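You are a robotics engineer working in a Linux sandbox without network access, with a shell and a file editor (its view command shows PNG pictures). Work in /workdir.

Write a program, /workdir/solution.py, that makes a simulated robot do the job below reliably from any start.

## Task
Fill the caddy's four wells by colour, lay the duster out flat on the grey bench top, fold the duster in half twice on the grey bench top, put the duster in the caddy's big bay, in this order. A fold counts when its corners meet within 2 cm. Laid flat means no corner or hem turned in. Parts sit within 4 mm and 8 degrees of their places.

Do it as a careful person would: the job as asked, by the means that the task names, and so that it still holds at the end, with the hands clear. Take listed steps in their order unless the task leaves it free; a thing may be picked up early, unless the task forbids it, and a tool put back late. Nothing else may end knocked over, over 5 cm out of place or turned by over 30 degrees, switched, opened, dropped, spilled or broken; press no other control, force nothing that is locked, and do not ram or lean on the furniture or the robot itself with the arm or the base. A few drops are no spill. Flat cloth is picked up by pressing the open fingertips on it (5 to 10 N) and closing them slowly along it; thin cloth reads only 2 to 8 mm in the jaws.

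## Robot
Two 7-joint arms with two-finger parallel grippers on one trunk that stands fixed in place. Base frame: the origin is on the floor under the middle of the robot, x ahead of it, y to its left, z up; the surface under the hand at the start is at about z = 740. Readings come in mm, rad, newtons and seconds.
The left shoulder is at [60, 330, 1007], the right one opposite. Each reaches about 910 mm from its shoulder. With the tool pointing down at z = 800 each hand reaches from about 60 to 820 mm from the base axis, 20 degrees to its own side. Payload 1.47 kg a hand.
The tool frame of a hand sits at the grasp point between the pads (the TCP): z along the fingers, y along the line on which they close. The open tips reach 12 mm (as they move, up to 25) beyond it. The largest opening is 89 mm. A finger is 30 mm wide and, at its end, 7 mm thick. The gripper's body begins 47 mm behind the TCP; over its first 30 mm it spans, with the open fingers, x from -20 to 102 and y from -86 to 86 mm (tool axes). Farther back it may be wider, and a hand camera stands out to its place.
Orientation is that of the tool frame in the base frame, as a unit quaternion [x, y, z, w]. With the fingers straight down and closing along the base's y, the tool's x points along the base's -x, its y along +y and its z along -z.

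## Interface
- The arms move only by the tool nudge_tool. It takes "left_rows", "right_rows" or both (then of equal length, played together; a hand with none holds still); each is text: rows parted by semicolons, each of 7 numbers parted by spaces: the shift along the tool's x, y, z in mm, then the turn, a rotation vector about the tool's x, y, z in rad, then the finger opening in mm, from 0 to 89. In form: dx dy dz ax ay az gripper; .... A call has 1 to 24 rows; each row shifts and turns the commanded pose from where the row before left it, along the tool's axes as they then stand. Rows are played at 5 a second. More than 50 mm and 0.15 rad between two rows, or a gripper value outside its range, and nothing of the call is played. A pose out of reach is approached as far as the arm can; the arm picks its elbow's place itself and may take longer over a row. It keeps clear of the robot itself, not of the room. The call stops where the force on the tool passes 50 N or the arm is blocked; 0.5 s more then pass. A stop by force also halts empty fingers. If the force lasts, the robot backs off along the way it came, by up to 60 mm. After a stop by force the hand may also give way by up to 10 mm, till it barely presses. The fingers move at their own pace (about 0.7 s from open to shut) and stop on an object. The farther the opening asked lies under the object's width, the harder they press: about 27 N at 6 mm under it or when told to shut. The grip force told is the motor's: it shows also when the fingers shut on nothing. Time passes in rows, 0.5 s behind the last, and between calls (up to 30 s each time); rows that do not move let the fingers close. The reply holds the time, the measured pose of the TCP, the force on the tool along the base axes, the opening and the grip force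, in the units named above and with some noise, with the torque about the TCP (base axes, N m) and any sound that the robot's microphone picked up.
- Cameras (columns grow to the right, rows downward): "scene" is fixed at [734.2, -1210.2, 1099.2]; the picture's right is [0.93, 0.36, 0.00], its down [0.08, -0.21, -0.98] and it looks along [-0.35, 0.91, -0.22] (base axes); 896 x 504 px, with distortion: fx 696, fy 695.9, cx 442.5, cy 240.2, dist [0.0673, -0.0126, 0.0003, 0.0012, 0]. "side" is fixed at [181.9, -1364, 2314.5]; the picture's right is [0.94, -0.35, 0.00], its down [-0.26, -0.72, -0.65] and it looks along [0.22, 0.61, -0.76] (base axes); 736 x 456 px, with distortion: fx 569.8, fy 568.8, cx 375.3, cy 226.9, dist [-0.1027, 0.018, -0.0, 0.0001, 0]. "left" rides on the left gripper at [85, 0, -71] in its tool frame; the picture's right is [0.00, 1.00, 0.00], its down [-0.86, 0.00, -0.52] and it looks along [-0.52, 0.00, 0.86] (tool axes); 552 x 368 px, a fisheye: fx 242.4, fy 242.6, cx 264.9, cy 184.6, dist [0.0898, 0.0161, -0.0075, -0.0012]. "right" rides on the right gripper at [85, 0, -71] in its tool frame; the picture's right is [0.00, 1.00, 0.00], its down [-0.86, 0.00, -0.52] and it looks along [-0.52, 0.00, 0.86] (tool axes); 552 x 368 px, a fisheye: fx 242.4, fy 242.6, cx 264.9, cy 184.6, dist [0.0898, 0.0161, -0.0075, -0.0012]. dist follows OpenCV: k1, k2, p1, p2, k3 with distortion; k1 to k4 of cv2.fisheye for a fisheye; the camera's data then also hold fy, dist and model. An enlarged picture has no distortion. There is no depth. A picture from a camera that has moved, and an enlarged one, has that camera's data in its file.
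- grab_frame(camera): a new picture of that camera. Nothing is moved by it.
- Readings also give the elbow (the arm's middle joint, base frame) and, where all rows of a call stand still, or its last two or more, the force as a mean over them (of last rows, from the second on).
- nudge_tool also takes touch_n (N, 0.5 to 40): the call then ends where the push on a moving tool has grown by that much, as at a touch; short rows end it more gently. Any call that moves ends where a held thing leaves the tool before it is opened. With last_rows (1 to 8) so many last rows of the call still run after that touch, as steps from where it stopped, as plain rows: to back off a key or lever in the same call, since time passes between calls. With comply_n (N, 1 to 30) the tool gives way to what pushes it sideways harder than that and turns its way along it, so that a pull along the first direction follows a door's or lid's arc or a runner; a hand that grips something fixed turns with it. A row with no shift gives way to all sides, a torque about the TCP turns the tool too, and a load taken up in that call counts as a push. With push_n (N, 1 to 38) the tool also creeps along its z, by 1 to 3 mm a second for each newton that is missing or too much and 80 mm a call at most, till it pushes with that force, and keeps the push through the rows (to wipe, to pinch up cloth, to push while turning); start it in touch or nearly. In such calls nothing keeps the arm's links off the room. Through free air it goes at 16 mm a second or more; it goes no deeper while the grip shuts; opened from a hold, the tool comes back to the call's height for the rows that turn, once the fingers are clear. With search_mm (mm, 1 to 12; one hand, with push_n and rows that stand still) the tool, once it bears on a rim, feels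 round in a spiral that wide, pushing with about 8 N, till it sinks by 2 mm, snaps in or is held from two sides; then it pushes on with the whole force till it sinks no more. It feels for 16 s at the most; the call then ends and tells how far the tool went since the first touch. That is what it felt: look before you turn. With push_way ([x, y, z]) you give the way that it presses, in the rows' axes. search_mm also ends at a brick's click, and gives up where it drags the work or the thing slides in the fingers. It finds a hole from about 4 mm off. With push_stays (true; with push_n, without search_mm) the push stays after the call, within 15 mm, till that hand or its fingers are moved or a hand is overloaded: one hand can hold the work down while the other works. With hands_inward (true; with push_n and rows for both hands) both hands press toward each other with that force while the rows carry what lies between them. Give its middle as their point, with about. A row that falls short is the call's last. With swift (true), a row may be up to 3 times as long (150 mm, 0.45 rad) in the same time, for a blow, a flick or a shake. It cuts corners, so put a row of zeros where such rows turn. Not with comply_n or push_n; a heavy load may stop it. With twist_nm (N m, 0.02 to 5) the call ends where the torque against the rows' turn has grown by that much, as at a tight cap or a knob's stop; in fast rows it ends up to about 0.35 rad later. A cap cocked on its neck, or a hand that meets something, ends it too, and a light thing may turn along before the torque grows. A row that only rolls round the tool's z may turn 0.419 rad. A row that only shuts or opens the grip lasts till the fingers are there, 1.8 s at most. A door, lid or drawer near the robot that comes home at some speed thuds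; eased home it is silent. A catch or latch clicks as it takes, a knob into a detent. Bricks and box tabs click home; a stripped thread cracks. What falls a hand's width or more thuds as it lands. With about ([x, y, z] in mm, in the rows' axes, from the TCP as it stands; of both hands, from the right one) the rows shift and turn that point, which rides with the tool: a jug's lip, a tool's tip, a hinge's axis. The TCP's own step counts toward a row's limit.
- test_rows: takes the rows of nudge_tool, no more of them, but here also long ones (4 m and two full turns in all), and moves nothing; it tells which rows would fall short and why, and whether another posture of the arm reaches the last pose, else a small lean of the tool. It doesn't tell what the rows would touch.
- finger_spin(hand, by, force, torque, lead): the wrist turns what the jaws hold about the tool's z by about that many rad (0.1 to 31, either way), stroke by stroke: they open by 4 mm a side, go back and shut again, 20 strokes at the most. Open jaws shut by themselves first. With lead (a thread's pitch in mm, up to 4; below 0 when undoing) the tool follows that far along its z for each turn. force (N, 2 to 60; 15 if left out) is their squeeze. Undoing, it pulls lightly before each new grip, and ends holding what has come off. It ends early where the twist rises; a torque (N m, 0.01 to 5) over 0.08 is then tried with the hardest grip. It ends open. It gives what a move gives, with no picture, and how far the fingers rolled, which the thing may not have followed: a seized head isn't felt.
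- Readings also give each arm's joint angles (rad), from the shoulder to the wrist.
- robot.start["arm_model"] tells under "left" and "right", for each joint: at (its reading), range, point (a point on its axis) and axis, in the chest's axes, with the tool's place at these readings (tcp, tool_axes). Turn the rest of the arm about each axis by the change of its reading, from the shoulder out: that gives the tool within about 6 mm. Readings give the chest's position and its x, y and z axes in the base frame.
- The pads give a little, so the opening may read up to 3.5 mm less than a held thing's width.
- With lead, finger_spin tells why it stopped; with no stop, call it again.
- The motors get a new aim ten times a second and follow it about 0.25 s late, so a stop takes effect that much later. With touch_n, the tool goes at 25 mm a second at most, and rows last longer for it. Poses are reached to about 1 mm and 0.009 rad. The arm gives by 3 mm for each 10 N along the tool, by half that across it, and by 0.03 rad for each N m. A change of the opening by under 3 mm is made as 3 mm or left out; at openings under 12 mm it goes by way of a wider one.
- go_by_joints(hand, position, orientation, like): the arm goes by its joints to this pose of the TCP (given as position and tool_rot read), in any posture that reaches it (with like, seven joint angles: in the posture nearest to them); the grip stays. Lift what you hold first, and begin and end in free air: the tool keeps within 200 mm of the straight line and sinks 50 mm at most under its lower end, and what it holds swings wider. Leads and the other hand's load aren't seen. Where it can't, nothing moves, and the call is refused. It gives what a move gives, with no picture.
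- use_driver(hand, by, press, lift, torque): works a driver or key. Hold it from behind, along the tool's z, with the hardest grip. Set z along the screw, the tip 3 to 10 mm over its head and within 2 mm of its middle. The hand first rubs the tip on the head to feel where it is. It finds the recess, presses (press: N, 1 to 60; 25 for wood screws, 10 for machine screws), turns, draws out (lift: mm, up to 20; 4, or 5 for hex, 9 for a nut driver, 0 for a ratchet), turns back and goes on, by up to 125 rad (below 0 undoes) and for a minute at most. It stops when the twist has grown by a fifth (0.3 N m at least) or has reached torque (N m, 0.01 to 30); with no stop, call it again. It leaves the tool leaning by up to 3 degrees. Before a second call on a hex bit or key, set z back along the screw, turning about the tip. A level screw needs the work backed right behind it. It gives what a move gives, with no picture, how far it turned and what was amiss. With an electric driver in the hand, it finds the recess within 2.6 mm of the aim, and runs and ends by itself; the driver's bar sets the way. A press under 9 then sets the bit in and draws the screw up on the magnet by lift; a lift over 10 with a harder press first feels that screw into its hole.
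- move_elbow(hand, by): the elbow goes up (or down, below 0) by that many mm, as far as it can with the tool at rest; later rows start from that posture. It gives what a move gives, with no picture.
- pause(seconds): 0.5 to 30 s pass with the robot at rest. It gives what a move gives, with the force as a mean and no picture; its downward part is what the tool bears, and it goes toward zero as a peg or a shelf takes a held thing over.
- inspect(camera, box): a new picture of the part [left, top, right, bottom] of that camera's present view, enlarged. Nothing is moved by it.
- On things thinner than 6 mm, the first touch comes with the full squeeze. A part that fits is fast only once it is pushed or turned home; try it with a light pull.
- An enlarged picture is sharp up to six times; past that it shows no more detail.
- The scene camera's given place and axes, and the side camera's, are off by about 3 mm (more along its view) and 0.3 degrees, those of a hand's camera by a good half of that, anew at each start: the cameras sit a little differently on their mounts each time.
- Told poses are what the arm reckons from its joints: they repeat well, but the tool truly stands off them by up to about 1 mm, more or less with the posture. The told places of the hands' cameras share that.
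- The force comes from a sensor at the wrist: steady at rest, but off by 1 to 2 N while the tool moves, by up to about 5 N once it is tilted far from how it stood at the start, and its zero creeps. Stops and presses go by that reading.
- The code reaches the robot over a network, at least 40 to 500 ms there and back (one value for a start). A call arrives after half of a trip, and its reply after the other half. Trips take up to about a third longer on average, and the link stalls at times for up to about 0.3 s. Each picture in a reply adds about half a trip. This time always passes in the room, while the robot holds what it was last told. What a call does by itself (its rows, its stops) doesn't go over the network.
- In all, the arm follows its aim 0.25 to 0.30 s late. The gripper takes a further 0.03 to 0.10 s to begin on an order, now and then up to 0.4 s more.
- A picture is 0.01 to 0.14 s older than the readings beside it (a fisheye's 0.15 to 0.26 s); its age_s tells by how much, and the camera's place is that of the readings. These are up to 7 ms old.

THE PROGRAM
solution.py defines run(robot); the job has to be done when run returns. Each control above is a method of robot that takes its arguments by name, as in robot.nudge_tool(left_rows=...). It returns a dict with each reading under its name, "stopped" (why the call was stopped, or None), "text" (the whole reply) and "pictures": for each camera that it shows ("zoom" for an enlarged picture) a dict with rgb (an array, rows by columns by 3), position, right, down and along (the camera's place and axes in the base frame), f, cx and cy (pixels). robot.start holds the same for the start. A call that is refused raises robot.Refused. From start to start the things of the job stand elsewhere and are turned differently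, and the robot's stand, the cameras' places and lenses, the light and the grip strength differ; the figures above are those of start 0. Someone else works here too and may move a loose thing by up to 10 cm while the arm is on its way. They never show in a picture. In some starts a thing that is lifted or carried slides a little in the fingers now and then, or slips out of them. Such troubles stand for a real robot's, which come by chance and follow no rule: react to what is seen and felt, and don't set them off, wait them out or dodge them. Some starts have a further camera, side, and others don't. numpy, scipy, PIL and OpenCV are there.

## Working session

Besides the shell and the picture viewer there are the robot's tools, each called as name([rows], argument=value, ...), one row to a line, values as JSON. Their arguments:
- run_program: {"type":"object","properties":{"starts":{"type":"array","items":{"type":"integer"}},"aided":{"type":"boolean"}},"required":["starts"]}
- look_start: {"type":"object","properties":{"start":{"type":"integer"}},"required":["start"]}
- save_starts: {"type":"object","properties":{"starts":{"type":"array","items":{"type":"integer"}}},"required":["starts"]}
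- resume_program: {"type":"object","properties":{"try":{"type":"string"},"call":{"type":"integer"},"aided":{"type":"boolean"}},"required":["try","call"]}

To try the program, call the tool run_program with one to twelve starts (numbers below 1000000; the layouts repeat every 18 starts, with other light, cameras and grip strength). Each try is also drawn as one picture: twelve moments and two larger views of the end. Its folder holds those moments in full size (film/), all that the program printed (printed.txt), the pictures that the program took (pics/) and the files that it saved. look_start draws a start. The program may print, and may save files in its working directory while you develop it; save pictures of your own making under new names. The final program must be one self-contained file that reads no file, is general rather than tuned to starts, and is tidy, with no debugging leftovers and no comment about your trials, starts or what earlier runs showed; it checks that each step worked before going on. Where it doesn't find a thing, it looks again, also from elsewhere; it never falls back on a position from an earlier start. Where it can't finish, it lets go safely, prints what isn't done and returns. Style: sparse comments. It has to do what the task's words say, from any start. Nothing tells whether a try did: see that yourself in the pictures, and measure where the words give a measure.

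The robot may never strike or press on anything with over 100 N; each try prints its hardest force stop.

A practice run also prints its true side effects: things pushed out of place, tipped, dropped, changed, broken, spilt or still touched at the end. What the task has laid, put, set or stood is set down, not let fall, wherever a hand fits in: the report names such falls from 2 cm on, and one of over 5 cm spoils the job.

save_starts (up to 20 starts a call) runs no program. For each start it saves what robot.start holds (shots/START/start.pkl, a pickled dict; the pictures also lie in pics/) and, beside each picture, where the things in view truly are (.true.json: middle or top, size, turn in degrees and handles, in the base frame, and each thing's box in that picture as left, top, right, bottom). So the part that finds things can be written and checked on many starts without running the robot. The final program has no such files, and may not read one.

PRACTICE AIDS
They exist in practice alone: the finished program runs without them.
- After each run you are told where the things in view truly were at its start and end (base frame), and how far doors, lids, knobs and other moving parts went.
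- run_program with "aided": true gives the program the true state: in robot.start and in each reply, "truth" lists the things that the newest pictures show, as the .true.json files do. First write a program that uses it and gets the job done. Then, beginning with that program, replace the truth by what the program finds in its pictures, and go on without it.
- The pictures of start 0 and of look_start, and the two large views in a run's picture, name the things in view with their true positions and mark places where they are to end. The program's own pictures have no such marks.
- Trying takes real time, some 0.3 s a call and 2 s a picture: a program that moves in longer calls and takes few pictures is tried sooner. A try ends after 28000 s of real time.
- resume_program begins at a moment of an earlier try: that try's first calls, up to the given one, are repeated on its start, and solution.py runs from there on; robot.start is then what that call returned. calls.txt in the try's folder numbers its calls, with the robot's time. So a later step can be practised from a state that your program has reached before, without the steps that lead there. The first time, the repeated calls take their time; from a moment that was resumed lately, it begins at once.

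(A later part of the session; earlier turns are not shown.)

View /workdir/v/a.png

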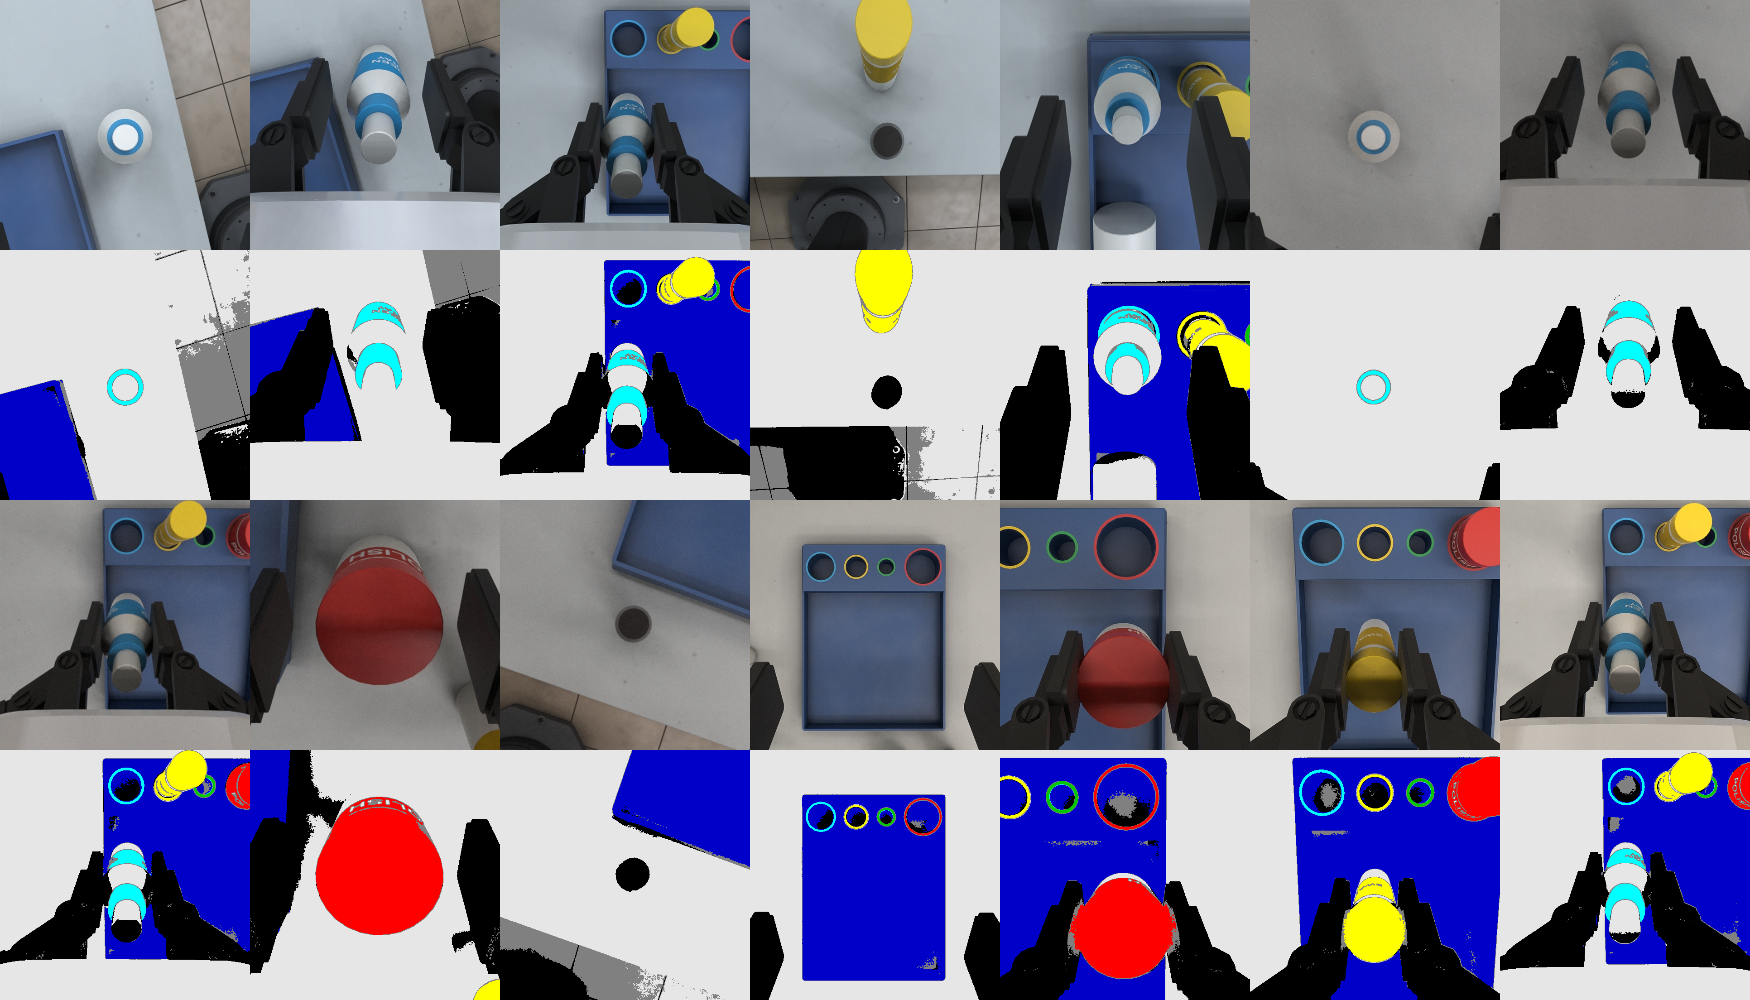

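```bash
cd /workdir; ls; ls dev; ls runs; wc -l dev/*.py; cat dev/a_core.py
```

```text
__pycache__
dev
pics
runs
shots
solution.py
start0
tools_dump.py
v
a_core.py
b_see.py
base.py
c_wells.py
dbg.py
e1.py
e2.py
e3.py
ex.py
kin.py
m1.py
mk.sh
mont.py
pk.py
t1.py
t2.py
t3.py
t4.py
t5.py
t_kin.py
util.py
002_start0
003_start0
004_start0
005_start0
006_start0
006_start13
006_start16
006_start7
007_start0
007_start11
007_start14
007_start7
  304 dev/a_core.py
  151 dev/b_see.py
  134 dev/base.py
  256 dev/c_wells.py
   48 dev/dbg.py
   23 dev/e1.py
    9 dev/e2.py
   19 dev/e3.py
   37 dev/ex.py
   50 dev/kin.py
   11 dev/m1.py
   18 dev/mont.py
    7 dev/pk.py
   31 dev/t1.py
   15 dev/t2.py
    8 dev/t3.py
   21 dev/t4.py
   17 dev/t5.py
   15 dev/t_kin.py
   14 dev/util.py
 1188 total
"""Fills the caddy's wells by colour, lays the duster out, folds it twice and puts it in the big bay."""
import itertools
import math

import cv2
import numpy as np
from scipy import ndimage, optimize
from scipy.spatial.transform import Rotation as Rot

HANDS = ('left', 'right')
SIDE = {'left': 1, 'right': -1}
BENCH = 740.0
UP = np.array([0.0, 0.0, 1.0])


class GiveUp(Exception):
    pass


# ---------------------------------------------------------------- geometry

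def vec(*a):
    return np.array(a, float)


def at(xy, height):
    return vec(xy[0], xy[1], BENCH + height)


def norm(v):
    return float(np.linalg.norm(v))


def unit(v):
    return np.asarray(v, float) / (norm(v) + 1e-12)


def way(deg):
    return vec(math.cos(math.radians(deg)), math.sin(math.radians(deg)))


def heading(v):
    return math.degrees(math.atan2(v[1], v[0]))


def wrap(deg, near=0.0, period=360.0):
    return (deg - near + period / 2) % period - period / 2 + near


def perp(v):
    return vec(-v[1], v[0])


def turn(axis, deg):
    return cv2.Rodrigues(unit(axis) * math.radians(deg))[0]


def rotvec(R):
    return Rot.from_matrix(R).as_rotvec()


def tool(yaw, lean=0.0, toward=None):
    """Fingers down with the camera side at the heading yaw, then leant so that they point toward a heading."""
    d = way(yaw if toward is None else toward)
    return turn(vec(d[1], -d[0], 0), lean) @ turn(UP, yaw) @ np.diag([1.0, -1.0, -1.0])


class Chain:
    """Kinematics of one arm, from the robot's own arm model."""

    def __init__(self, model, chest, axes):
        A = np.array(axes, float).T
        self.at = np.array(model['at'])
        self.lo, self.hi = np.array(model['range']).T
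        self.points = np.array(model['point']) @ A.T + chest
        self.axes = np.array([unit(a) for a in np.array(model['axis']) @ A.T])
        self.tcp = A @ model['tcp'] + chest
        self.R = Rot.from_matrix(A @ np.array(model['tool_axes']).T).as_matrix()
        self.K = [np.cross(np.eye(3), a) for a in self.axes]
        self.shoulder = self.points[0]
        self.span = self.longest()

    def forward(self, q):
        M, t = np.eye(3), np.zeros(3)
        P, W = np.empty((7, 3)), np.empty((7, 3))
        for i, d in enumerate(q - self.at):
            P[i], W[i] = M @ self.points[i] + t, M @ self.axes[i]
            M = M @ (np.eye(3) + math.sin(d) * self.K[i] + (1 - math.cos(d)) * self.K[i] @ self.K[i])
            t = P[i] - M @ self.points[i]
        return M @ self.tcp + t, M @ self.R, P, W

    def longest(self):
        P = self.points
        back = self.R.T @ (P[5] - self.tcp)
        self.wrist_back, self.wrist_side = -back[2], norm(back[:2])
        return norm(P[3] - P[0]) + norm(P[5] - P[3])

    def spare(self, p, R):
        """How many mm of reach the arm has left at this pose."""
        d = p - self.wrist_back * R[:, 2] - self.shoulder
        along = d @ R[:, 2]
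        return self.span - math.hypot(along, norm(d - along * R[:, 2]) - self.wrist_side)

    def solve(self, p, R):
        """Joint angles with the elbow up, or None."""
        q = vec(heading(p - self.shoulder) * math.pi / 180 * np.sign(self.axes[0][2]), 0.3, 0, 2.0, 0, 0.6, 0)
        lo, hi = self.lo + 0.1, self.hi - 0.1
        weights = vec(1, 1, 0.2, 1, 0.5, 1, 1)
        for _ in range(120):
            c, C, P, W = self.forward(q)
            e = np.r_[p - c, 250 * rotvec(R @ C.T)]
            if norm(e) < 0.5:
                return q
            J = np.vstack([np.cross(W, c - P).T, 250 * W.T]) * weights
            dq = weights * (J.T @ np.linalg.solve(J @ J.T + 40 * np.eye(6), e * min(1, 90 / norm(e))))
            q = np.clip(q + dq * min(1, 0.3 / (np.abs(dq).max() + 1e-9)), lo, hi)
        return None


# ---------------------------------------------------------------- pictures

def project(cam, P):
    P = np.asarray(P, float) - cam['position']
    x, y, z = P @ cam['right'], P @ cam['down'], P @ cam['along']
    if cam.get('model') == 'fisheye':
        r = np.hypot(x, y) + 1e-9
        t = np.arctan2(r, z)
        k = cam['dist']
        s = np.minimum(t, 1.5)
        s = t * (1 + s * s * (k[0] + s * s * (k[1] + s * s * (k[2] + s * s * k[3])))) / r
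    else:
        s = 1 / np.maximum(z, 1e-3)
    return np.stack([cam['f'] * x * s + cam['cx'], cam.get('fy', cam['f']) * y * s + cam['cy']], -1)


def rays(cam, uv):
    uv = np.asarray(uv, float)
    x, y = (uv[..., 0] - cam['cx']) / cam['f'], (uv[..., 1] - cam['cy']) / cam.get('fy', cam['f'])
    z = np.ones_like(x)
    if cam.get('model') == 'fisheye':
        r = np.hypot(x, y) + 1e-9
        t = np.linspace(0, 1.5, 300)
        k = cam['dist']
        t = np.interp(r, t * (1 + t * t * (k[0] + t * t * (k[1] + t * t * (k[2] + t * t * k[3])))), t)
        x, y, z = x * np.sin(t) / r, y * np.sin(t) / r, np.cos(t)
    return x[..., None] * cam['right'] + y[..., None] * cam['down'] + z[..., None] * cam['along']


def on_level(cam, uv, height):
    d = rays(cam, uv)
    reach = (BENCH + height - cam['position'][2]) / np.minimum(d[..., 2], -1e-3)
    return (cam['position'] + d * reach[..., None])[..., :2]


class Plan:
    """A level grid over the bench: rows run along x, columns along y."""

    def __init__(self, middle, half, cell, height):
        half = np.broadcast_to(half, 2)
        self.origin, self.cell = np.asarray(middle[:2], float) - half, cell
        self.shape = tuple(int(2 * h / cell) + 1 for h in half)
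        self.xy = self.origin + cell * np.stack(np.indices(self.shape), -1)
        self.points = np.dstack([self.xy, np.full(self.shape, BENCH + height)])

    def take(self, cam, image):
        uv = project(cam, self.points).astype(np.float32)
        return cv2.remap(image.astype(np.float32), uv[..., 0], uv[..., 1], cv2.INTER_LINEAR)

    def read(self, image, xy):
        ij = (np.asarray(xy, float) - self.origin) / self.cell
        return ndimage.map_coordinates(image.astype(np.float32), np.moveaxis(ij, -1, 0), order=1)


HUES = {'red': (-16, 9, 0.42), 'orange': (9, 31, 0.42), 'yellow': (41, 64, 0.45), 'green': (100, 165, 0.33),
        'blue': (186, 209, 0.5), 'navy': (209, 240, 0.3)}


def grey_of(pic):
    """The colour that the bench's grey has in a wide picture."""
    px = pic['rgb'].reshape(-1, 3).astype(float)
    px = px[(px.min(1) > 0.8 * px.max(1)) & (px.max(1) > 70)]
    level = px.sum(1)
    return np.median(px[level >= np.percentile(level, 40)], 0)


def sort_colours(pic, grey):
    rgb = cv2.GaussianBlur(pic['rgb'].astype(np.float32), (0, 0), 0.6) / grey.astype(np.float32)
    hue, sat, val = cv2.split(cv2.cvtColor(rgb, cv2.COLOR_RGB2HSV))
    hue = np.where(hue > 300, hue - 360, hue)
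    pic['masks'] = {name: (hue >= a) & (hue < b) & (sat > s) & (val > 0.14) for name, (a, b, s) in HUES.items()}
    pic['masks']['dark'] = (val < 0.45) & (sat < 0.33)
    pic['masks']['pale'] = (val > 0.45) & (sat < 0.16)
    pic['hsv'] = hue, sat, val
    return pic


# ---------------------------------------------------------------- the robot

class Rig:
    """Motion and pictures in base coordinates."""

    def __init__(self, robot):
        self.robot = robot
        start = self.now = robot.start
        self.chain = {h: Chain(start['arm_model'][h], np.array(start['chest position']), start['chest axes'])
                      for h in HANDS}
        self.opening = {h: 89.0 for h in HANDS}
        self.grey, self.mount, self.first = {}, {}, {}
        for h in HANDS:
            pic = dict(start['pictures'][h])
            p, R = self.pose(h)
            self.grey[h] = grey_of(pic)
            self.mount[h] = [R.T @ (pic['position'] - p)] + [R.T @ pic[k] for k in ('right', 'down', 'along')]
            self.first[h] = sort_colours(pic, self.grey[h])

    def pose(self, h):
        return np.array(self.now[h + '_position'], float), Rot.from_quat(self.now[h + '_tool_rot']).as_matrix()

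    def width(self, h):
        return self.now[h + '_width']

    def force(self, h):
        return np.array(self.now.get(h + '_mean force', self.now[h + '_contact_force']), float)

    def nudge(self, paths, **options):
        """Plays rows of (place, axes, opening) for each hand. Returns why it stopped, if it did."""
        count = len(next(iter(paths.values())))
        last = {h: self.pose(h) for h in paths}
        for first in range(0, count, 24):
            rows = {}
            for h, path in paths.items():
                text = []
                for p, R, opening in path[first:first + 24]:
                    shift, spin = last[h][1].T @ (p - last[h][0]), rotvec(last[h][1].T @ R)
                    text.append('%.2f %.2f %.2f %.4f %.4f %.4f %.1f' % (*shift, *spin, opening))
                    last[h], self.opening[h] = (p, R), opening
                rows[h + '_rows'] = ';'.join(text)
            self.now = self.robot.nudge_tool(**rows, **options)
            if self.now['stopped']:
                return self.now['stopped']
        return None

    def move(self, legs, step=40.0, rest=1, **options):
        """Straight legs for one hand or both. A leg ends at (place, axes, opening); None keeps a value."""
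        legs = {h: v if isinstance(v, list) else [v] for h, v in legs.items()}
        here = {h: (*self.pose(h), self.opening[h]) for h in legs}
        paths = {h: [] for h in legs}
        for k in range(len(next(iter(legs.values())))):
            there = {h: tuple(old if new is None else new for new, old in itertools.zip_longest(legs[h][k], here[h]))
                     for h in legs}
            spin = {h: rotvec(here[h][1].T @ there[h][1]) for h in legs}
            n = max(math.ceil(max(norm(there[h][0] - here[h][0]) / step, norm(spin[h]) / 0.14, 1)) for h in legs)
            for h in legs:
                paths[h] += [(here[h][0] + (there[h][0] - here[h][0]) * i / n,
                              here[h][1] @ cv2.Rodrigues(spin[h] * i / n)[0], there[h][2]) for i in range(1, n + 1)]
            here = there
        return self.nudge({h: paths[h] + [here[h]] * rest for h in legs}, **options)

    def trim(self, h, p, R, within=0.35):
        for _ in range(3):
            q, Q = self.pose(h)
            if norm(q - p) < within and norm(rotvec(Q.T @ R)) < 0.005:
                break
            self.move({h: (p, R)})

    def set_fingers(self, **openings):
        return self.nudge({h: [(*self.pose(h), w)] * 2 for h, w in openings.items()})

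    def swing(self, h, p, R):
        """Goes through free air into an elbow-up posture."""
        q = self.chain[h].solve(p, R)
        like = {} if q is None else {'like': q.tolist()}
        try:
            self.now = self.robot.go_by_joints(hand=h, position=p.tolist(),
                                               orientation=Rot.from_matrix(R).as_quat().tolist(), **like)
        except self.robot.Refused:
            return False
        return True

    def camera(self, h):
        p, R = self.pose(h)
        place, right, down, along = self.mount[h]
        return dict(self.first[h], position=p + R @ place, right=R @ right, down=R @ down, along=R @ along)

    def over(self, h, xy, height, R):
        """Where the tool has to be for its camera to stand over a place."""
        return at(xy - (R @ self.mount[h][0])[:2], height)

    def picture(self, h):
        return sort_colours(dict(self.robot.grab_frame(camera=h)['pictures'][h]), self.grey[h])

    def close_up(self, h, points):
        """An enlarged picture that takes in these points."""
        cam = self.camera(h)
        size = np.array(cam['rgb'].shape[1::-1])
        uv = project(cam, points)
        lo = np.clip(uv.min(0), 0, size - 40)
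        hi = np.clip(uv.max(0), lo + 40, size)
        reply = self.robot.inspect(camera=h, box=[int(v) for v in (*lo, *hi)])
        return sort_colours(dict(reply['pictures']['zoom']), self.grey[h])


def disc(xy, radius, *heights):
    return np.array([at(xy + radius * way(a), z) for z in heights for a in range(0, 360, 30)])
```

```bash
cd /workdir; cat dev/b_see.py
```

```text
# ---------------------------------------------------------------- the caddy and the things for its wells

CADDY_TOP, CADDY_FLOOR = 30.0, 3.5
# parts: bottom, top, lower radius, upper radius, shade; grip: height of the TCP on the thing; ring: its well's ring
THINGS = {
    'red': dict(name='polish jar', grip=60, width=45, ring=24.3, parts=[
        (0, 24, 22, 22, 'pale'), (24, 43, 22, 22, 'red'), (43, 57, 22.5, 22.5, 'red')]),
    'green': dict(name='dust brush', grip=62, width=18, ring=11.2, parts=[
        (0, 65, 9, 9, 'green'), (65, 75, 8.3, 8.3, None), (75, 92, 7.3, 10, 'dark'), (92, 100, 10, 6, 'dark')]),
    'yellow': dict(name='swab tube', grip=98, width=27, ring=15.2, parts=[
        (0, 29, 13, 13, 'pale'), (29, 77, 13, 13, 'yellow'), (77, 84, 13, 13, 'pale'), (84, 98, 13.5, 13.5, 'yellow')]),
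    'blue': dict(name='screen spray', grip=88, width=34, ring=19.3, parts=[
        (0, 33, 17, 17, 'pale'), (33, 80, 17, 17, 'blue'), (80, 84, 17, 17, 'pale'), (84, 95, 17, 9, 'pale'),
        (95, 107, 10, 10, 'blue'), (107, 120, 6.5, 6.5, 'pale')]),
}
for _t in THINGS.values():
    _t['height'] = _t['parts'][-1][1]
    _t['radius'] = _t['parts'][0][2]
SHADES = ['none', 'pale', 'dark', 'red', 'green', 'yellow', 'blue']
CIRCLE = np.array([way(a) for a in range(0, 360, 15)])


def outline_of(cam, colour, foot, axis):
    """The thing's parts as polygons in a picture, the farthest first."""
    u = unit(np.cross(axis, vec(0.6, 0.8, 0.1)))
    ring = CIRCLE @ np.array([u, np.cross(axis, u)])
    eye = (cam['position'] - foot) @ axis
    parts = sorted(THINGS[colour]['parts'], key=lambda s: -abs((s[0] + s[1]) / 2 - eye))
    rims = np.array([[foot + z0 * axis + r0 * ring, foot + z1 * axis + r1 * ring] for z0, z1, r0, r1, _ in parts])
    return [(uv.reshape(-1, 2), part[4]) for uv, part in zip(project(cam, rims), parts)]


def likeness(pic, colour, foot, axis, window, hidden=None):
    """Overlap (0 to 1) between the thing's colours, drawn at this pose, and those seen in a window of the picture."""
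    (u0, v0), (u1, v1) = window
    drawn = np.zeros((v1 - v0, u1 - u0), np.uint8)
    for uv, shade in outline_of(pic, colour, foot, axis):
        hull = cv2.convexHull(np.clip((uv - (u0, v0)) * 16, -1e6, 1e6).astype(np.int32))
        cv2.fillConvexPoly(drawn, hull, SHADES.index(shade or 'none'), shift=4)
    shared = either = 0
    for shade in {colour} | ({'dark'} if colour == 'green' else set()):
        a, b = drawn == SHADES.index(shade), pic['masks'][shade][v0:v1, u0:u1]
        if hidden is not None:
            a, b = a & ~hidden[v0:v1, u0:u1], b & ~hidden[v0:v1, u0:u1]
        shared, either = shared + np.count_nonzero(a & b), either + np.count_nonzero(a | b)
    return shared / max(either, 1)


def window_round(pic, colour, foot, axis, spare):
    uv = np.vstack([p for p, _ in outline_of(pic, colour, foot, axis)])
    pad = spare * pic['f'] / norm(foot + 40 * axis - pic['position']) + 2
    size = np.array(pic['rgb'].shape[1::-1])
    lo = np.clip(uv.min(0) - pad, 0, size - 2).astype(int)
    return lo, np.clip(uv.max(0) + pad, lo + 1, size).astype(int)


def climb(score, x, steps, finest):
    """Pattern search for the best score."""
    x, steps = np.array(x, float), np.array(steps, float)
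    best = score(x)
    for _ in range(60):
        moved = False
        for i, sign in itertools.product(range(len(x)), (1, -1)):
            y = x.copy()
            y[i] += sign * steps[i]
            value = score(y)
            if value > best + 1e-6:
                x, best, moved = y, value, True
        if not moved:
            if steps[0] <= finest:
                break
            steps /= 2
    return x, best


def finger_mask(pic):
    """The gripper's own black parts: dark patches that run into the picture's border."""
    labels, _ = ndimage.label(pic['masks']['dark'])
    edge = np.unique(np.r_[labels[-1], labels[:, 0], labels[:, -1]])
    return np.isin(labels, edge[edge > 0])


def blobs(mask, least):
    n, labels, stats, middles = cv2.connectedComponentsWithStats(mask.astype(np.uint8))
    return [(labels == i, middles[i]) for i in 1 + np.argsort(-stats[1:, 4])[:8] if stats[i, 4] >= least]


def fit_upright(pic, colour, xy, level=0.0, finest=0.5):
    hidden = finger_mask(pic)
    for step in (6.0, 1.0):
        window = window_round(pic, colour, at(xy, level), UP, 14 if step > 1 else 8)
        xy, score = climb(lambda v: likeness(pic, colour, at(v, level), UP, window, hidden), xy, (step, step),
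                          max(finest, step / 4) if step > 1 else finest)
    return xy, score


def find_upright(pic, colour, on_bench):
    """The best standing match in a picture, as (place, likeness)."""
    parts = [s for s in THINGS[colour]['parts'] if s[4] == colour]
    best = None, 0.0
    for _, middle in blobs(ndimage.binary_closing(pic['masks'][colour], iterations=2), 12):
        for height in {(parts[0][0] + parts[0][1]) / 2, (parts[-1][0] + parts[-1][1]) / 2}:
            xy = on_level(pic, middle, height)
            if on_bench(xy):
                best = max(best, fit_upright(pic, colour, xy), key=lambda f: f[1])
    return best


def caddy_candidates(pic):
    plan = Plan((650, -150), (400, 550), 4.0, CADDY_TOP / 2)
    patches = blobs(ndimage.binary_opening(plan.take(pic, pic['masks']['navy']) > 0.5, iterations=2), 800)
    patches.sort(key=lambda b: abs(math.log(b[0].sum() * plan.cell ** 2 / (200 * 260))))
    return [plan.xy[mask].mean(0) for mask, _ in patches[:3]]


def find_ring(pic, colour, near, within):
    """The middle of a well's coloured ring and the share of the ring that shows."""
    radius = THINGS[colour]['ring']
    plan = Plan(near, within + radius, 1.0, CADDY_TOP)
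    seen, navy = plan.take(pic, pic['masks'][colour]), plan.take(pic, pic['masks']['navy'])
    k = int((radius + 8) / plan.cell)
    r = np.hypot(*np.mgrid[-k:k + 1, -k:k + 1]) * plan.cell

    def share(image, zone):
        return cv2.filter2D(image, -1, (zone / zone.sum()).astype(np.float32))
    score = share(seen, abs(r - radius) < 1.3) - share(seen, abs(r - radius) > 4)
    score *= share(navy, (r > radius + 3) & (r < radius + 8)) > 0.3
    xy = plan.xy[np.unravel_index(score.argmax(), score.shape)]
    points = on_level(pic, np.argwhere(pic['masks'][colour])[:, ::-1], CADDY_TOP)
    for band in (3.5, 2.5, 2.0):
        points = points[abs(np.linalg.norm(points - xy, axis=1) - radius) < band + 1]
        if len(points) < 12 or score.max() < 0.1:
            return None, 0.0
        xy = optimize.least_squares(lambda v: np.linalg.norm(points - v[:2], axis=1) - v[2], [*xy, radius],
                                    bounds=([-2e3, -2e3, radius - 0.6], [2e3, 2e3, radius + 0.6])).x[:2]
    d = points - xy
    return xy, len(np.unique((np.arctan2(d[:, 1], d[:, 0]) + np.pi) * 12 // np.pi % 24)) / 24


def find_front_edge(pic, y0, y1):
    """x of the bench's front edge, where its pale top gives way to the floor."""
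    plan = Plan((450, (y0 + y1) / 2), (300, (y1 - y0) / 2), 2.0, 0)
    hue, sat, val = pic['hsv']
    pale = plan.take(pic, (val > 0.72) & (sat < 0.13)) > 0.5
    floor = plan.take(pic, (val > 0.2) & (val < 0.95) & ((val < 0.72) | (sat > 0.13)) & (sat < 0.42)) > 0.5
    k = np.r_[np.ones(12), np.zeros(13)]
    step = (ndimage.correlate1d(floor.astype(float), k, 0, mode='constant')
            * ndimage.correlate1d(pale.astype(float), k[::-1], 0, mode='constant')).mean(1) / 144
    return (plan.xy[step.argmax(), 0, 0], step.max())
```

```bash
cd /workdir; cat dev/c_wells.py; cat dev/dbg.py; cat dev/m1.py; cat dev/mk.sh; cat dev/pk.py dev/mont.py dev/util.py
```

```text
# ---------------------------------------------------------------- the bench

class Bench:
    """What is known of the bench: its front edge and the caddy."""

    def __init__(self, rig):
        self.rig = rig
        self.wells = {}
        self.ahead = self.bay = self.front = None

    def survey(self, y, x=490.0, h='right'):
        self.rig.move({h: (at((x, y), 340), tool(0, 31), 89)})
        return self.rig.picture(h)

    def find_caddy(self, guesses):
        """Looks at each likely place from above, till the row of rings shows."""
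        rig = self.rig
        for guess in guesses:
            R = tool(0, 31)
            p = rig.over('right', guess + (45, 0), 260, R)
            p[0] = min(p[0], 720)
            rig.move({'right': (p, R, 89)})
            pic = rig.close_up('right', disc(guess + (40, 0), 160, CADDY_TOP))
            rings = {c: find_ring(pic, c, guess, 160) for c in THINGS}
            rings = {c: xy for c, (xy, share) in rings.items() if share > 0.5}
            if self.set_wells(rings, guess):
                return True
        return False

    def set_wells(self, rings, middle):
        known = self.wells
        if len(rings) < len(THINGS):
            shared = [c for c in rings if c in known]
            if len(shared) < 2:
                return False
            a, b = shared[0], shared[-1]
            M = turn(UP, heading(rings[b] - rings[a]) - heading(known[b] - known[a]))[:2, :2]
            rings = {c: rings.get(c, rings[a] + M @ (known[c] - known[a])) for c in known}
        ends = max(itertools.combinations(rings.values(), 2), key=lambda e: norm(e[0] - e[1]))
        ahead, centre = perp(unit(ends[1] - ends[0])), (ends[0] + ends[1]) / 2
        if abs(norm(ends[1] - ends[0]) - 140) > 25 or max(abs((xy - centre) @ ahead) for xy in rings.values()) > 4:
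            return False
        self.ahead = ahead * np.sign((centre - middle) @ ahead)
        self.wells = rings
        self.bay = centre - 130 * self.ahead + 3 * unit(rings['red'] - rings['blue'])
        return True

    def locate(self):
        for y in (None, -250, -450, -50):
            pic = self.rig.first['right'] if y is None and not self.wells else self.survey(y or -300)
            if self.find_caddy(caddy_candidates(pic)):
                return
        raise GiveUp('the caddy was not found')

    def from_caddy(self, xy):
        """Distance to the caddy's outer wall, below zero inside it."""
        d = np.asarray(xy) - (self.bay + 32 * self.ahead)
        return np.maximum(abs(d @ self.ahead) - 130, abs(d @ perp(self.ahead)) - 100)

    def holds(self, xy):
        return -330 < xy[0] - self.bay[0] < 330 and -250 < xy[1] - self.bay[1] < 800


# ---------------------------------------------------------------- filling the wells

def gripper_points(opening):
    w = opening / 2
    half = [(x, y, z) for x in (-15, 0, 15) for y, z in ((w, 24), (w + 7, 24), (w + 13, 11), (w, 0), (w + 13, -5))]
    half += [(x, y, z) for x in (-12, 12) for y, z in ((w + 20, -20), (w + 36, -38), (w + 52, -52))]
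    half += [(x, y, -47) for x in (-20, 0, 20) for y in (0, 18, 36, 55)]
    half += [(x, y, z) for x in (-38, 38) for y in (0, 25, 50) for z in (-80, -115, -150, -190)]
    half += [(-62, 17, -80), (-62, 17, -125), (100, 15, -75), (85, 15, -55)]
    return np.vstack([half, np.array(half) * (1, -1, 1)]).astype(float)


def clearance(points, others):
    gaps = [np.maximum(np.linalg.norm(points[:, :2] - xy, axis=1) - THINGS[c]['radius'] - 1,
                       points[:, 2] - BENCH - THINGS[c]['height'] - CADDY_FLOOR).min() for c, xy in others.items()]
    return min(gaps, default=1e3)


class Wells:
    HAND = 'right'

    def __init__(self, rig, bench):
        self.rig, self.bench = rig, bench
        self.where, self.seated = {}, set()

    def sight(self, pics):
        for colour in set(THINGS) - self.seated:
            xy, score = max((find_upright(pic, colour, self.bench.holds) for pic in pics), key=lambda f: f[1])
            log('sight', colour, xy, score)
            if score > 0.42:
                self.where[colour] = xy

    def search(self, colour):
        self.where.pop(colour, None)
        for dx, dy in ((-130, 100), (-130, -120), (-50, 300), (50, 0)):
            x, y = self.bench.bay + (dx, dy)
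            self.sight([self.bench.survey(y, np.clip(x, 420, 600))])
            if colour in self.where:
                return True
        return False

    def others(self, colour):
        return {c: xy for c, xy in self.where.items() if c != colour}

    def plan_grasp(self, colour, xy):
        """The heading and lean that keep the hand clear of the neighbours, with the well in reach."""
        thing, chain, bench = THINGS[colour], self.rig.chain[self.HAND], self.bench
        points = gripper_points(thing['width'] + 22)
        p, well = at(xy, thing['grip']), at(bench.wells[colour], thing['grip'] + 50)
        straight = heading(p - chain.shoulder)
        options = []
        for lean, off in itertools.product(range(8, 49, 4), range(-100, 101, 10)):
            R = tool(straight + off, lean)
            spare = min(chain.spare(p, R), chain.spare(p + 110 * UP, R))
            if min(spare, chain.spare(well, tool(heading(bench.ahead), lean))) < 15:
                continue
            hand = p + points @ R.T
            gap = min(clearance(hand, self.others(colour)),
                      np.maximum(bench.from_caddy(hand[:, :2]), hand[:, 2] - BENCH - CADDY_TOP).min() + 12)
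            cost = 2 * max(0, 14 - gap) + 0.3 * max(0, 25 - gap) + 0.04 * abs(off) + 0.15 * abs(lean - 24) \
                + 0.1 * max(0, spare - 370)
            options.append((cost, straight + off, lean, gap))
        for _, yaw, lean, gap in sorted(options)[:25]:
            if chain.solve(p, tool(yaw, lean)) is not None:
                log('grasp plan', yaw, lean, gap)
                return yaw, lean, gap
        raise GiveUp('the %s is out of reach' % thing['name'])

    def pick(self, colour):
        """Takes a standing thing. Returns the lean of the tool and the thing's foot and axis in the tool's axes."""
        rig, h, thing = self.rig, self.HAND, THINGS[colour]
        xy = self.where[colour]
        for _ in range(4):
            yaw, lean, _ = self.plan_grasp(colour, xy)
            R = tool(yaw, lean)
            rig.move({h: (rig.over(h, xy, 168, R), R, 89)})
            pic = rig.close_up(h, disc(xy, 60, 0, thing['height']))
            seen, score = find_upright(pic, colour, self.bench.holds)
            log('close look', seen, score)
            if score < 0.6:
                return None
            seen, score = fit_upright(pic, colour, seen, finest=0.12)
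            shift, xy = norm(seen - xy), seen
            self.where[colour] = xy
            if shift < 9:
                break
        else:
            return None
        log('fine', xy, score, truth=thing['name'])
        p = at(xy, thing['grip'])
        rig.move({h: [(at(xy, 168), R, thing['width'] + 22), (at(xy, thing['height'] + 40),)]}, rest=0)
        if rig.move({h: (p, R)}, step=5, touch_n=5):
            log('blocked on the way down')
            rig.move({h: (at(xy, 168), R)})
            return None
        rig.trim(h, p, R)
        pic = rig.close_up(h, disc(xy, 40, 0, thing['height']))
        seen, score = fit_upright(pic, colour, xy, finest=0.12)
        log('between fingers', seen - xy, score)
        if score < 0.5 or norm(seen - xy) > 6:
            rig.move({h: (at(xy, 168), R)})
            return None
        rig.set_fingers(**{h: thing['width'] - 8})
        log('gripped', rig.width(h), rig.now[h + '_grip_force'], rig.force(h))
        if not self.in_hand(colour):
            rig.set_fingers(**{h: thing['width'] + 22})
            rig.move({h: (at(xy, 168), R)})
            return None
        rig.close_up(h, disc(xy, 40, 0, thing['height']))
        p, R = rig.pose(h)
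        foot = R.T @ (at(xy, 0) - p)
        foot[1] = 0
        return lean, foot, R.T @ UP

    def in_hand(self, colour):
        return abs(self.rig.width(self.HAND) - THINGS[colour]['width'] + 1) < 5.5

    def carry_height(self, colour, a, b, foot, yaws, lean):
        """How high the thing's foot has to be to pass everything on the way."""
        thing = THINGS[colour]
        points = gripper_points(thing['width'])
        for height in (48, 75, 105):
            gaps = []
            for t in np.linspace(0, 1, 16):
                R, base = tool(yaws[0] + t * (yaws[1] - yaws[0]), lean), at(a + t * (b - a), height)
                swept = np.vstack([base + (points - foot) @ R.T, disc(base[:2], thing['radius'], height)])
                gaps.append(clearance(swept, self.others(colour)))
            if min(gaps) > min(18, gaps[0] - 1, gaps[-1] - 1):
                return height
        return 138

    def put(self, colour, lean, foot, axis):
        rig, h, thing, bench = self.rig, self.HAND, THINGS[colour], self.bench
        p, R0 = rig.pose(h)
        yaw = heading(bench.ahead)
        R = tool(yaw, lean)
        near = bench.wells[colour] - 78 * bench.ahead
        height = self.carry_height(colour, self.where[colour], near, foot, (heading(R0[:, 0]), yaw), lean)
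        del self.where[colour]
        why = rig.move({h: [(p + height * UP,), (at(near, height) - R @ foot, R), (at(near, 48) - R @ foot,)]}, step=30)
        log('carried', height, why, rig.width(h), rig.now[h + '_elbow'])
        if why or not self.in_hand(colour):
            return False
        pic = rig.close_up(h, np.vstack([disc(bench.wells[colour], 36, CADDY_TOP), disc(near, 30, 48, 48 + thing['height'])]))
        well, share = find_ring(pic, colour, bench.wells[colour], 30)
        log('well', well, share, None if well is None else well - bench.wells[colour], truth=thing['name'])
        if share < 0.5:
            return False
        bench.wells[colour] = well
        rig.move({h: [(at(well, 48) - R @ foot,), (at(well, CADDY_TOP + 4) - R @ foot,)]}, step=25)
        for _ in range(3):
            p, Q = rig.pose(h)
            miss = at(well, CADDY_TOP + 4) - (p + Q @ foot)
            if norm(miss[:2]) < 0.3:
                break
            rig.move({h: (p + miss,)})
        log('over the well', miss, rig.force(h))

        def depth():
            p, Q = rig.pose(h)
            return (p + Q @ foot)[2] - BENCH
        why = rig.move({h: (rig.pose(h)[0] + (CADDY_FLOOR - 3 - depth()) * UP,)}, step=3, touch_n=4, rest=0)
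        log('lowered', depth(), rig.force(h), why and why[:40])
        if depth() > CADDY_FLOOR + 3:
            p, Q = rig.pose(h)
            rig.nudge({h: [(p, Q, rig.opening[h])] * 4}, push_n=10, search_mm=4, push_way=(Q.T @ -UP).round(3).tolist())
            log('searched', depth(), rig.pose(h)[0] - p, rig.force(h), rig.now['stopped'], rig.now['text'].split('\n')[:2], rig.now['text'].split('\n')[-2:])
        rig.set_fingers(**{h: thing['width'] + 6})
        p, Q = rig.pose(h)
        rig.move({h: [(at(p, thing['height'] + 40),), (at(p, 175),)]}, step=20)
        pic = rig.close_up(h, disc(well, 50, 0, thing['height']))
        seen, score = fit_upright(pic, colour, well, CADDY_FLOOR)
        log('seated?', seen - well, score, truth=thing['name'])
        self.where[colour] = well
        self.seated.add(colour)
        return True

    def fill(self):
        self.sight(list(self.rig.first.values()))
        for colour in THINGS:
            for _ in range(4):
                if colour not in self.where and not self.search(colour):
                    break
                held = self.pick(colour)
                if held is None:
                    self.search(colour)
                elif self.put(colour, *held):
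                    break
                else:
                    p, _ = self.rig.pose(self.HAND)
                    self.rig.move({self.HAND: (at(p, 200),)})


import time as _time
_T0 = _time.time()
_DBG = dict(rig=None, truth={})
np.set_printoptions(precision=1, suppress=True, linewidth=200)


def log(*a, truth=None):
    rig = _DBG['rig']
    a = ['%.2f' % v if isinstance(v, (float, np.floating)) else v for v in a]
    t = _DBG['truth'].get(truth)
    if t:
        a += ['| TRUE', t.get('own_corners') or t['centre'], t.get('lies_open') or t.get('tilt')]
    with open('log.txt', 'a') as f:
        print('[%d %.0fs %.0fw]' % (_DBG['n'], rig.now.get('time', 0) if rig else 0, _time.time() - _T0), *a, file=f)


class Spy:
    def __init__(self, robot):
        self._r = robot
        self.start, self.Refused = robot.start, robot.Refused
        _DBG['n'] = 0
        self._note(robot.start)

    def _note(self, r):
        for t in r.get('truth', []):
            _DBG['truth'][t['name']] = t

    def __getattr__(self, name):
        def call(**kw):
            r = getattr(self._r, name)(**kw)
            _DBG['n'] += 1
            self._note(r)
            if r.get('pictures'):
                with open('pics.txt', 'a') as f:
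                    import glob, json
                    rig = _DBG['rig']
                    print(json.dumps(dict(n=_DBG['n'], file=sorted(glob.glob('pics/*.png'))[-1], cam=kw.get('camera'), truth=r.get('truth'),
                                          now={k: v for k, v in (rig.now if rig else {}).items() if k.endswith(('position', 'rot', 'width'))})), file=f)
            extra = [l for l in r['text'].split('\n') if not l.startswith(('time', 'left_', 'right_', 'chest', 'left joints', 'right joints', 'taken')) and 'times; it has' not in l]
            if extra and not ('as much as was asked' in extra[0] and len(extra) == 1):
                log('   !', name, ' / '.join(extra)[:330])
            for h in HANDS:
                if h + '_elbow' in r and r[h + '_elbow'][2] < 1050:
                    log('   ! low elbow', h, r[h + '_elbow'])
            return r
        return call


def run(robot):
    rig = _DBG['rig'] = Rig(Spy(robot))
    bench = Bench(rig)
    log(rig.swing('left', at((400, 400), 330), tool(0, 15)), rig.now['left_joint angles'])
    log(rig.swing('right', at((490, -300), 340), tool(0, 31)), rig.now['right_joint angles'])
    bench.locate()
    log('bay', bench.bay, bench.ahead, bench.wells)
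    Wells(rig, bench).fill()
    bench.survey(bench.bay[1] + 200)
#!/bin/bash
cd /workdir/dev; cat "$@" > /workdir/solution.py; python3 -m py_compile /workdir/solution.py && date
import sys,json
# pk.py run n1 n2 ... -> picture files of those calls
r=sys.argv[1]; m={}
for l in open(r+'/pics.txt'):
    d=json.loads(l); m[d['n']]=d['file']
ns=[int(x) for x in sys.argv[2:]] or sorted(m)
print(' '.join(r+'/'+m[n] for n in ns if n in m))
import sys,glob,cv2,numpy as np,os
# usage: mont.py out cols cell files...
out,cols,cell=sys.argv[1],int(sys.argv[2]),int(sys.argv[3])
fs=sys.argv[4:]
ims=[]
for f in fs:
    a=cv2.imread(f); s=cell/a.shape[1]
    a=cv2.resize(a,None,fx=s,fy=s,interpolation=cv2.INTER_AREA if s<1 else cv2.INTER_CUBIC)[:,:cell]
    p=f.split('/')
    cv2.putText(a,os.path.basename(f)[:-4] if len(set(os.path.dirname(x) for x in fs))==1 else p[-3 if p[-2] in('pics','film') else -2][:12]+'/'+p[-1][:-4],(3,14),0,0.45,(0,255,255),1)
    ims.append(a)
rows=[]
for i in range(0,len(ims),cols):
    r=ims[i:i+cols]; h=max(a.shape[0] for a in r)
    c=np.zeros((h,cols*cell,3),np.uint8)
    for j,a in enumerate(r): c[:a.shape[0],j*cell:j*cell+a.shape[1]]=a
    rows.append(c)
cv2.imwrite(out,np.vstack(rows))
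import json,glob,os,sys,pickle
import numpy as np,cv2
np.set_printoptions(precision=1,suppress=True,linewidth=170)
def load(f):
    c=json.load(open(f[:-4]+'.json'))
    for k in ('position','right','down','along','dist'):
        if k in c: c[k]=np.array(c[k],float)
    c['rgb']=cv2.imread(f)[:,:,::-1].copy()
    return c
def truth(s):
    th={}
    for f in glob.glob(f'/workdir/shots/{s}/pics/*.true.json'):
        for t in json.load(open(f))['things']: th[t['name']]=t
    return th
```

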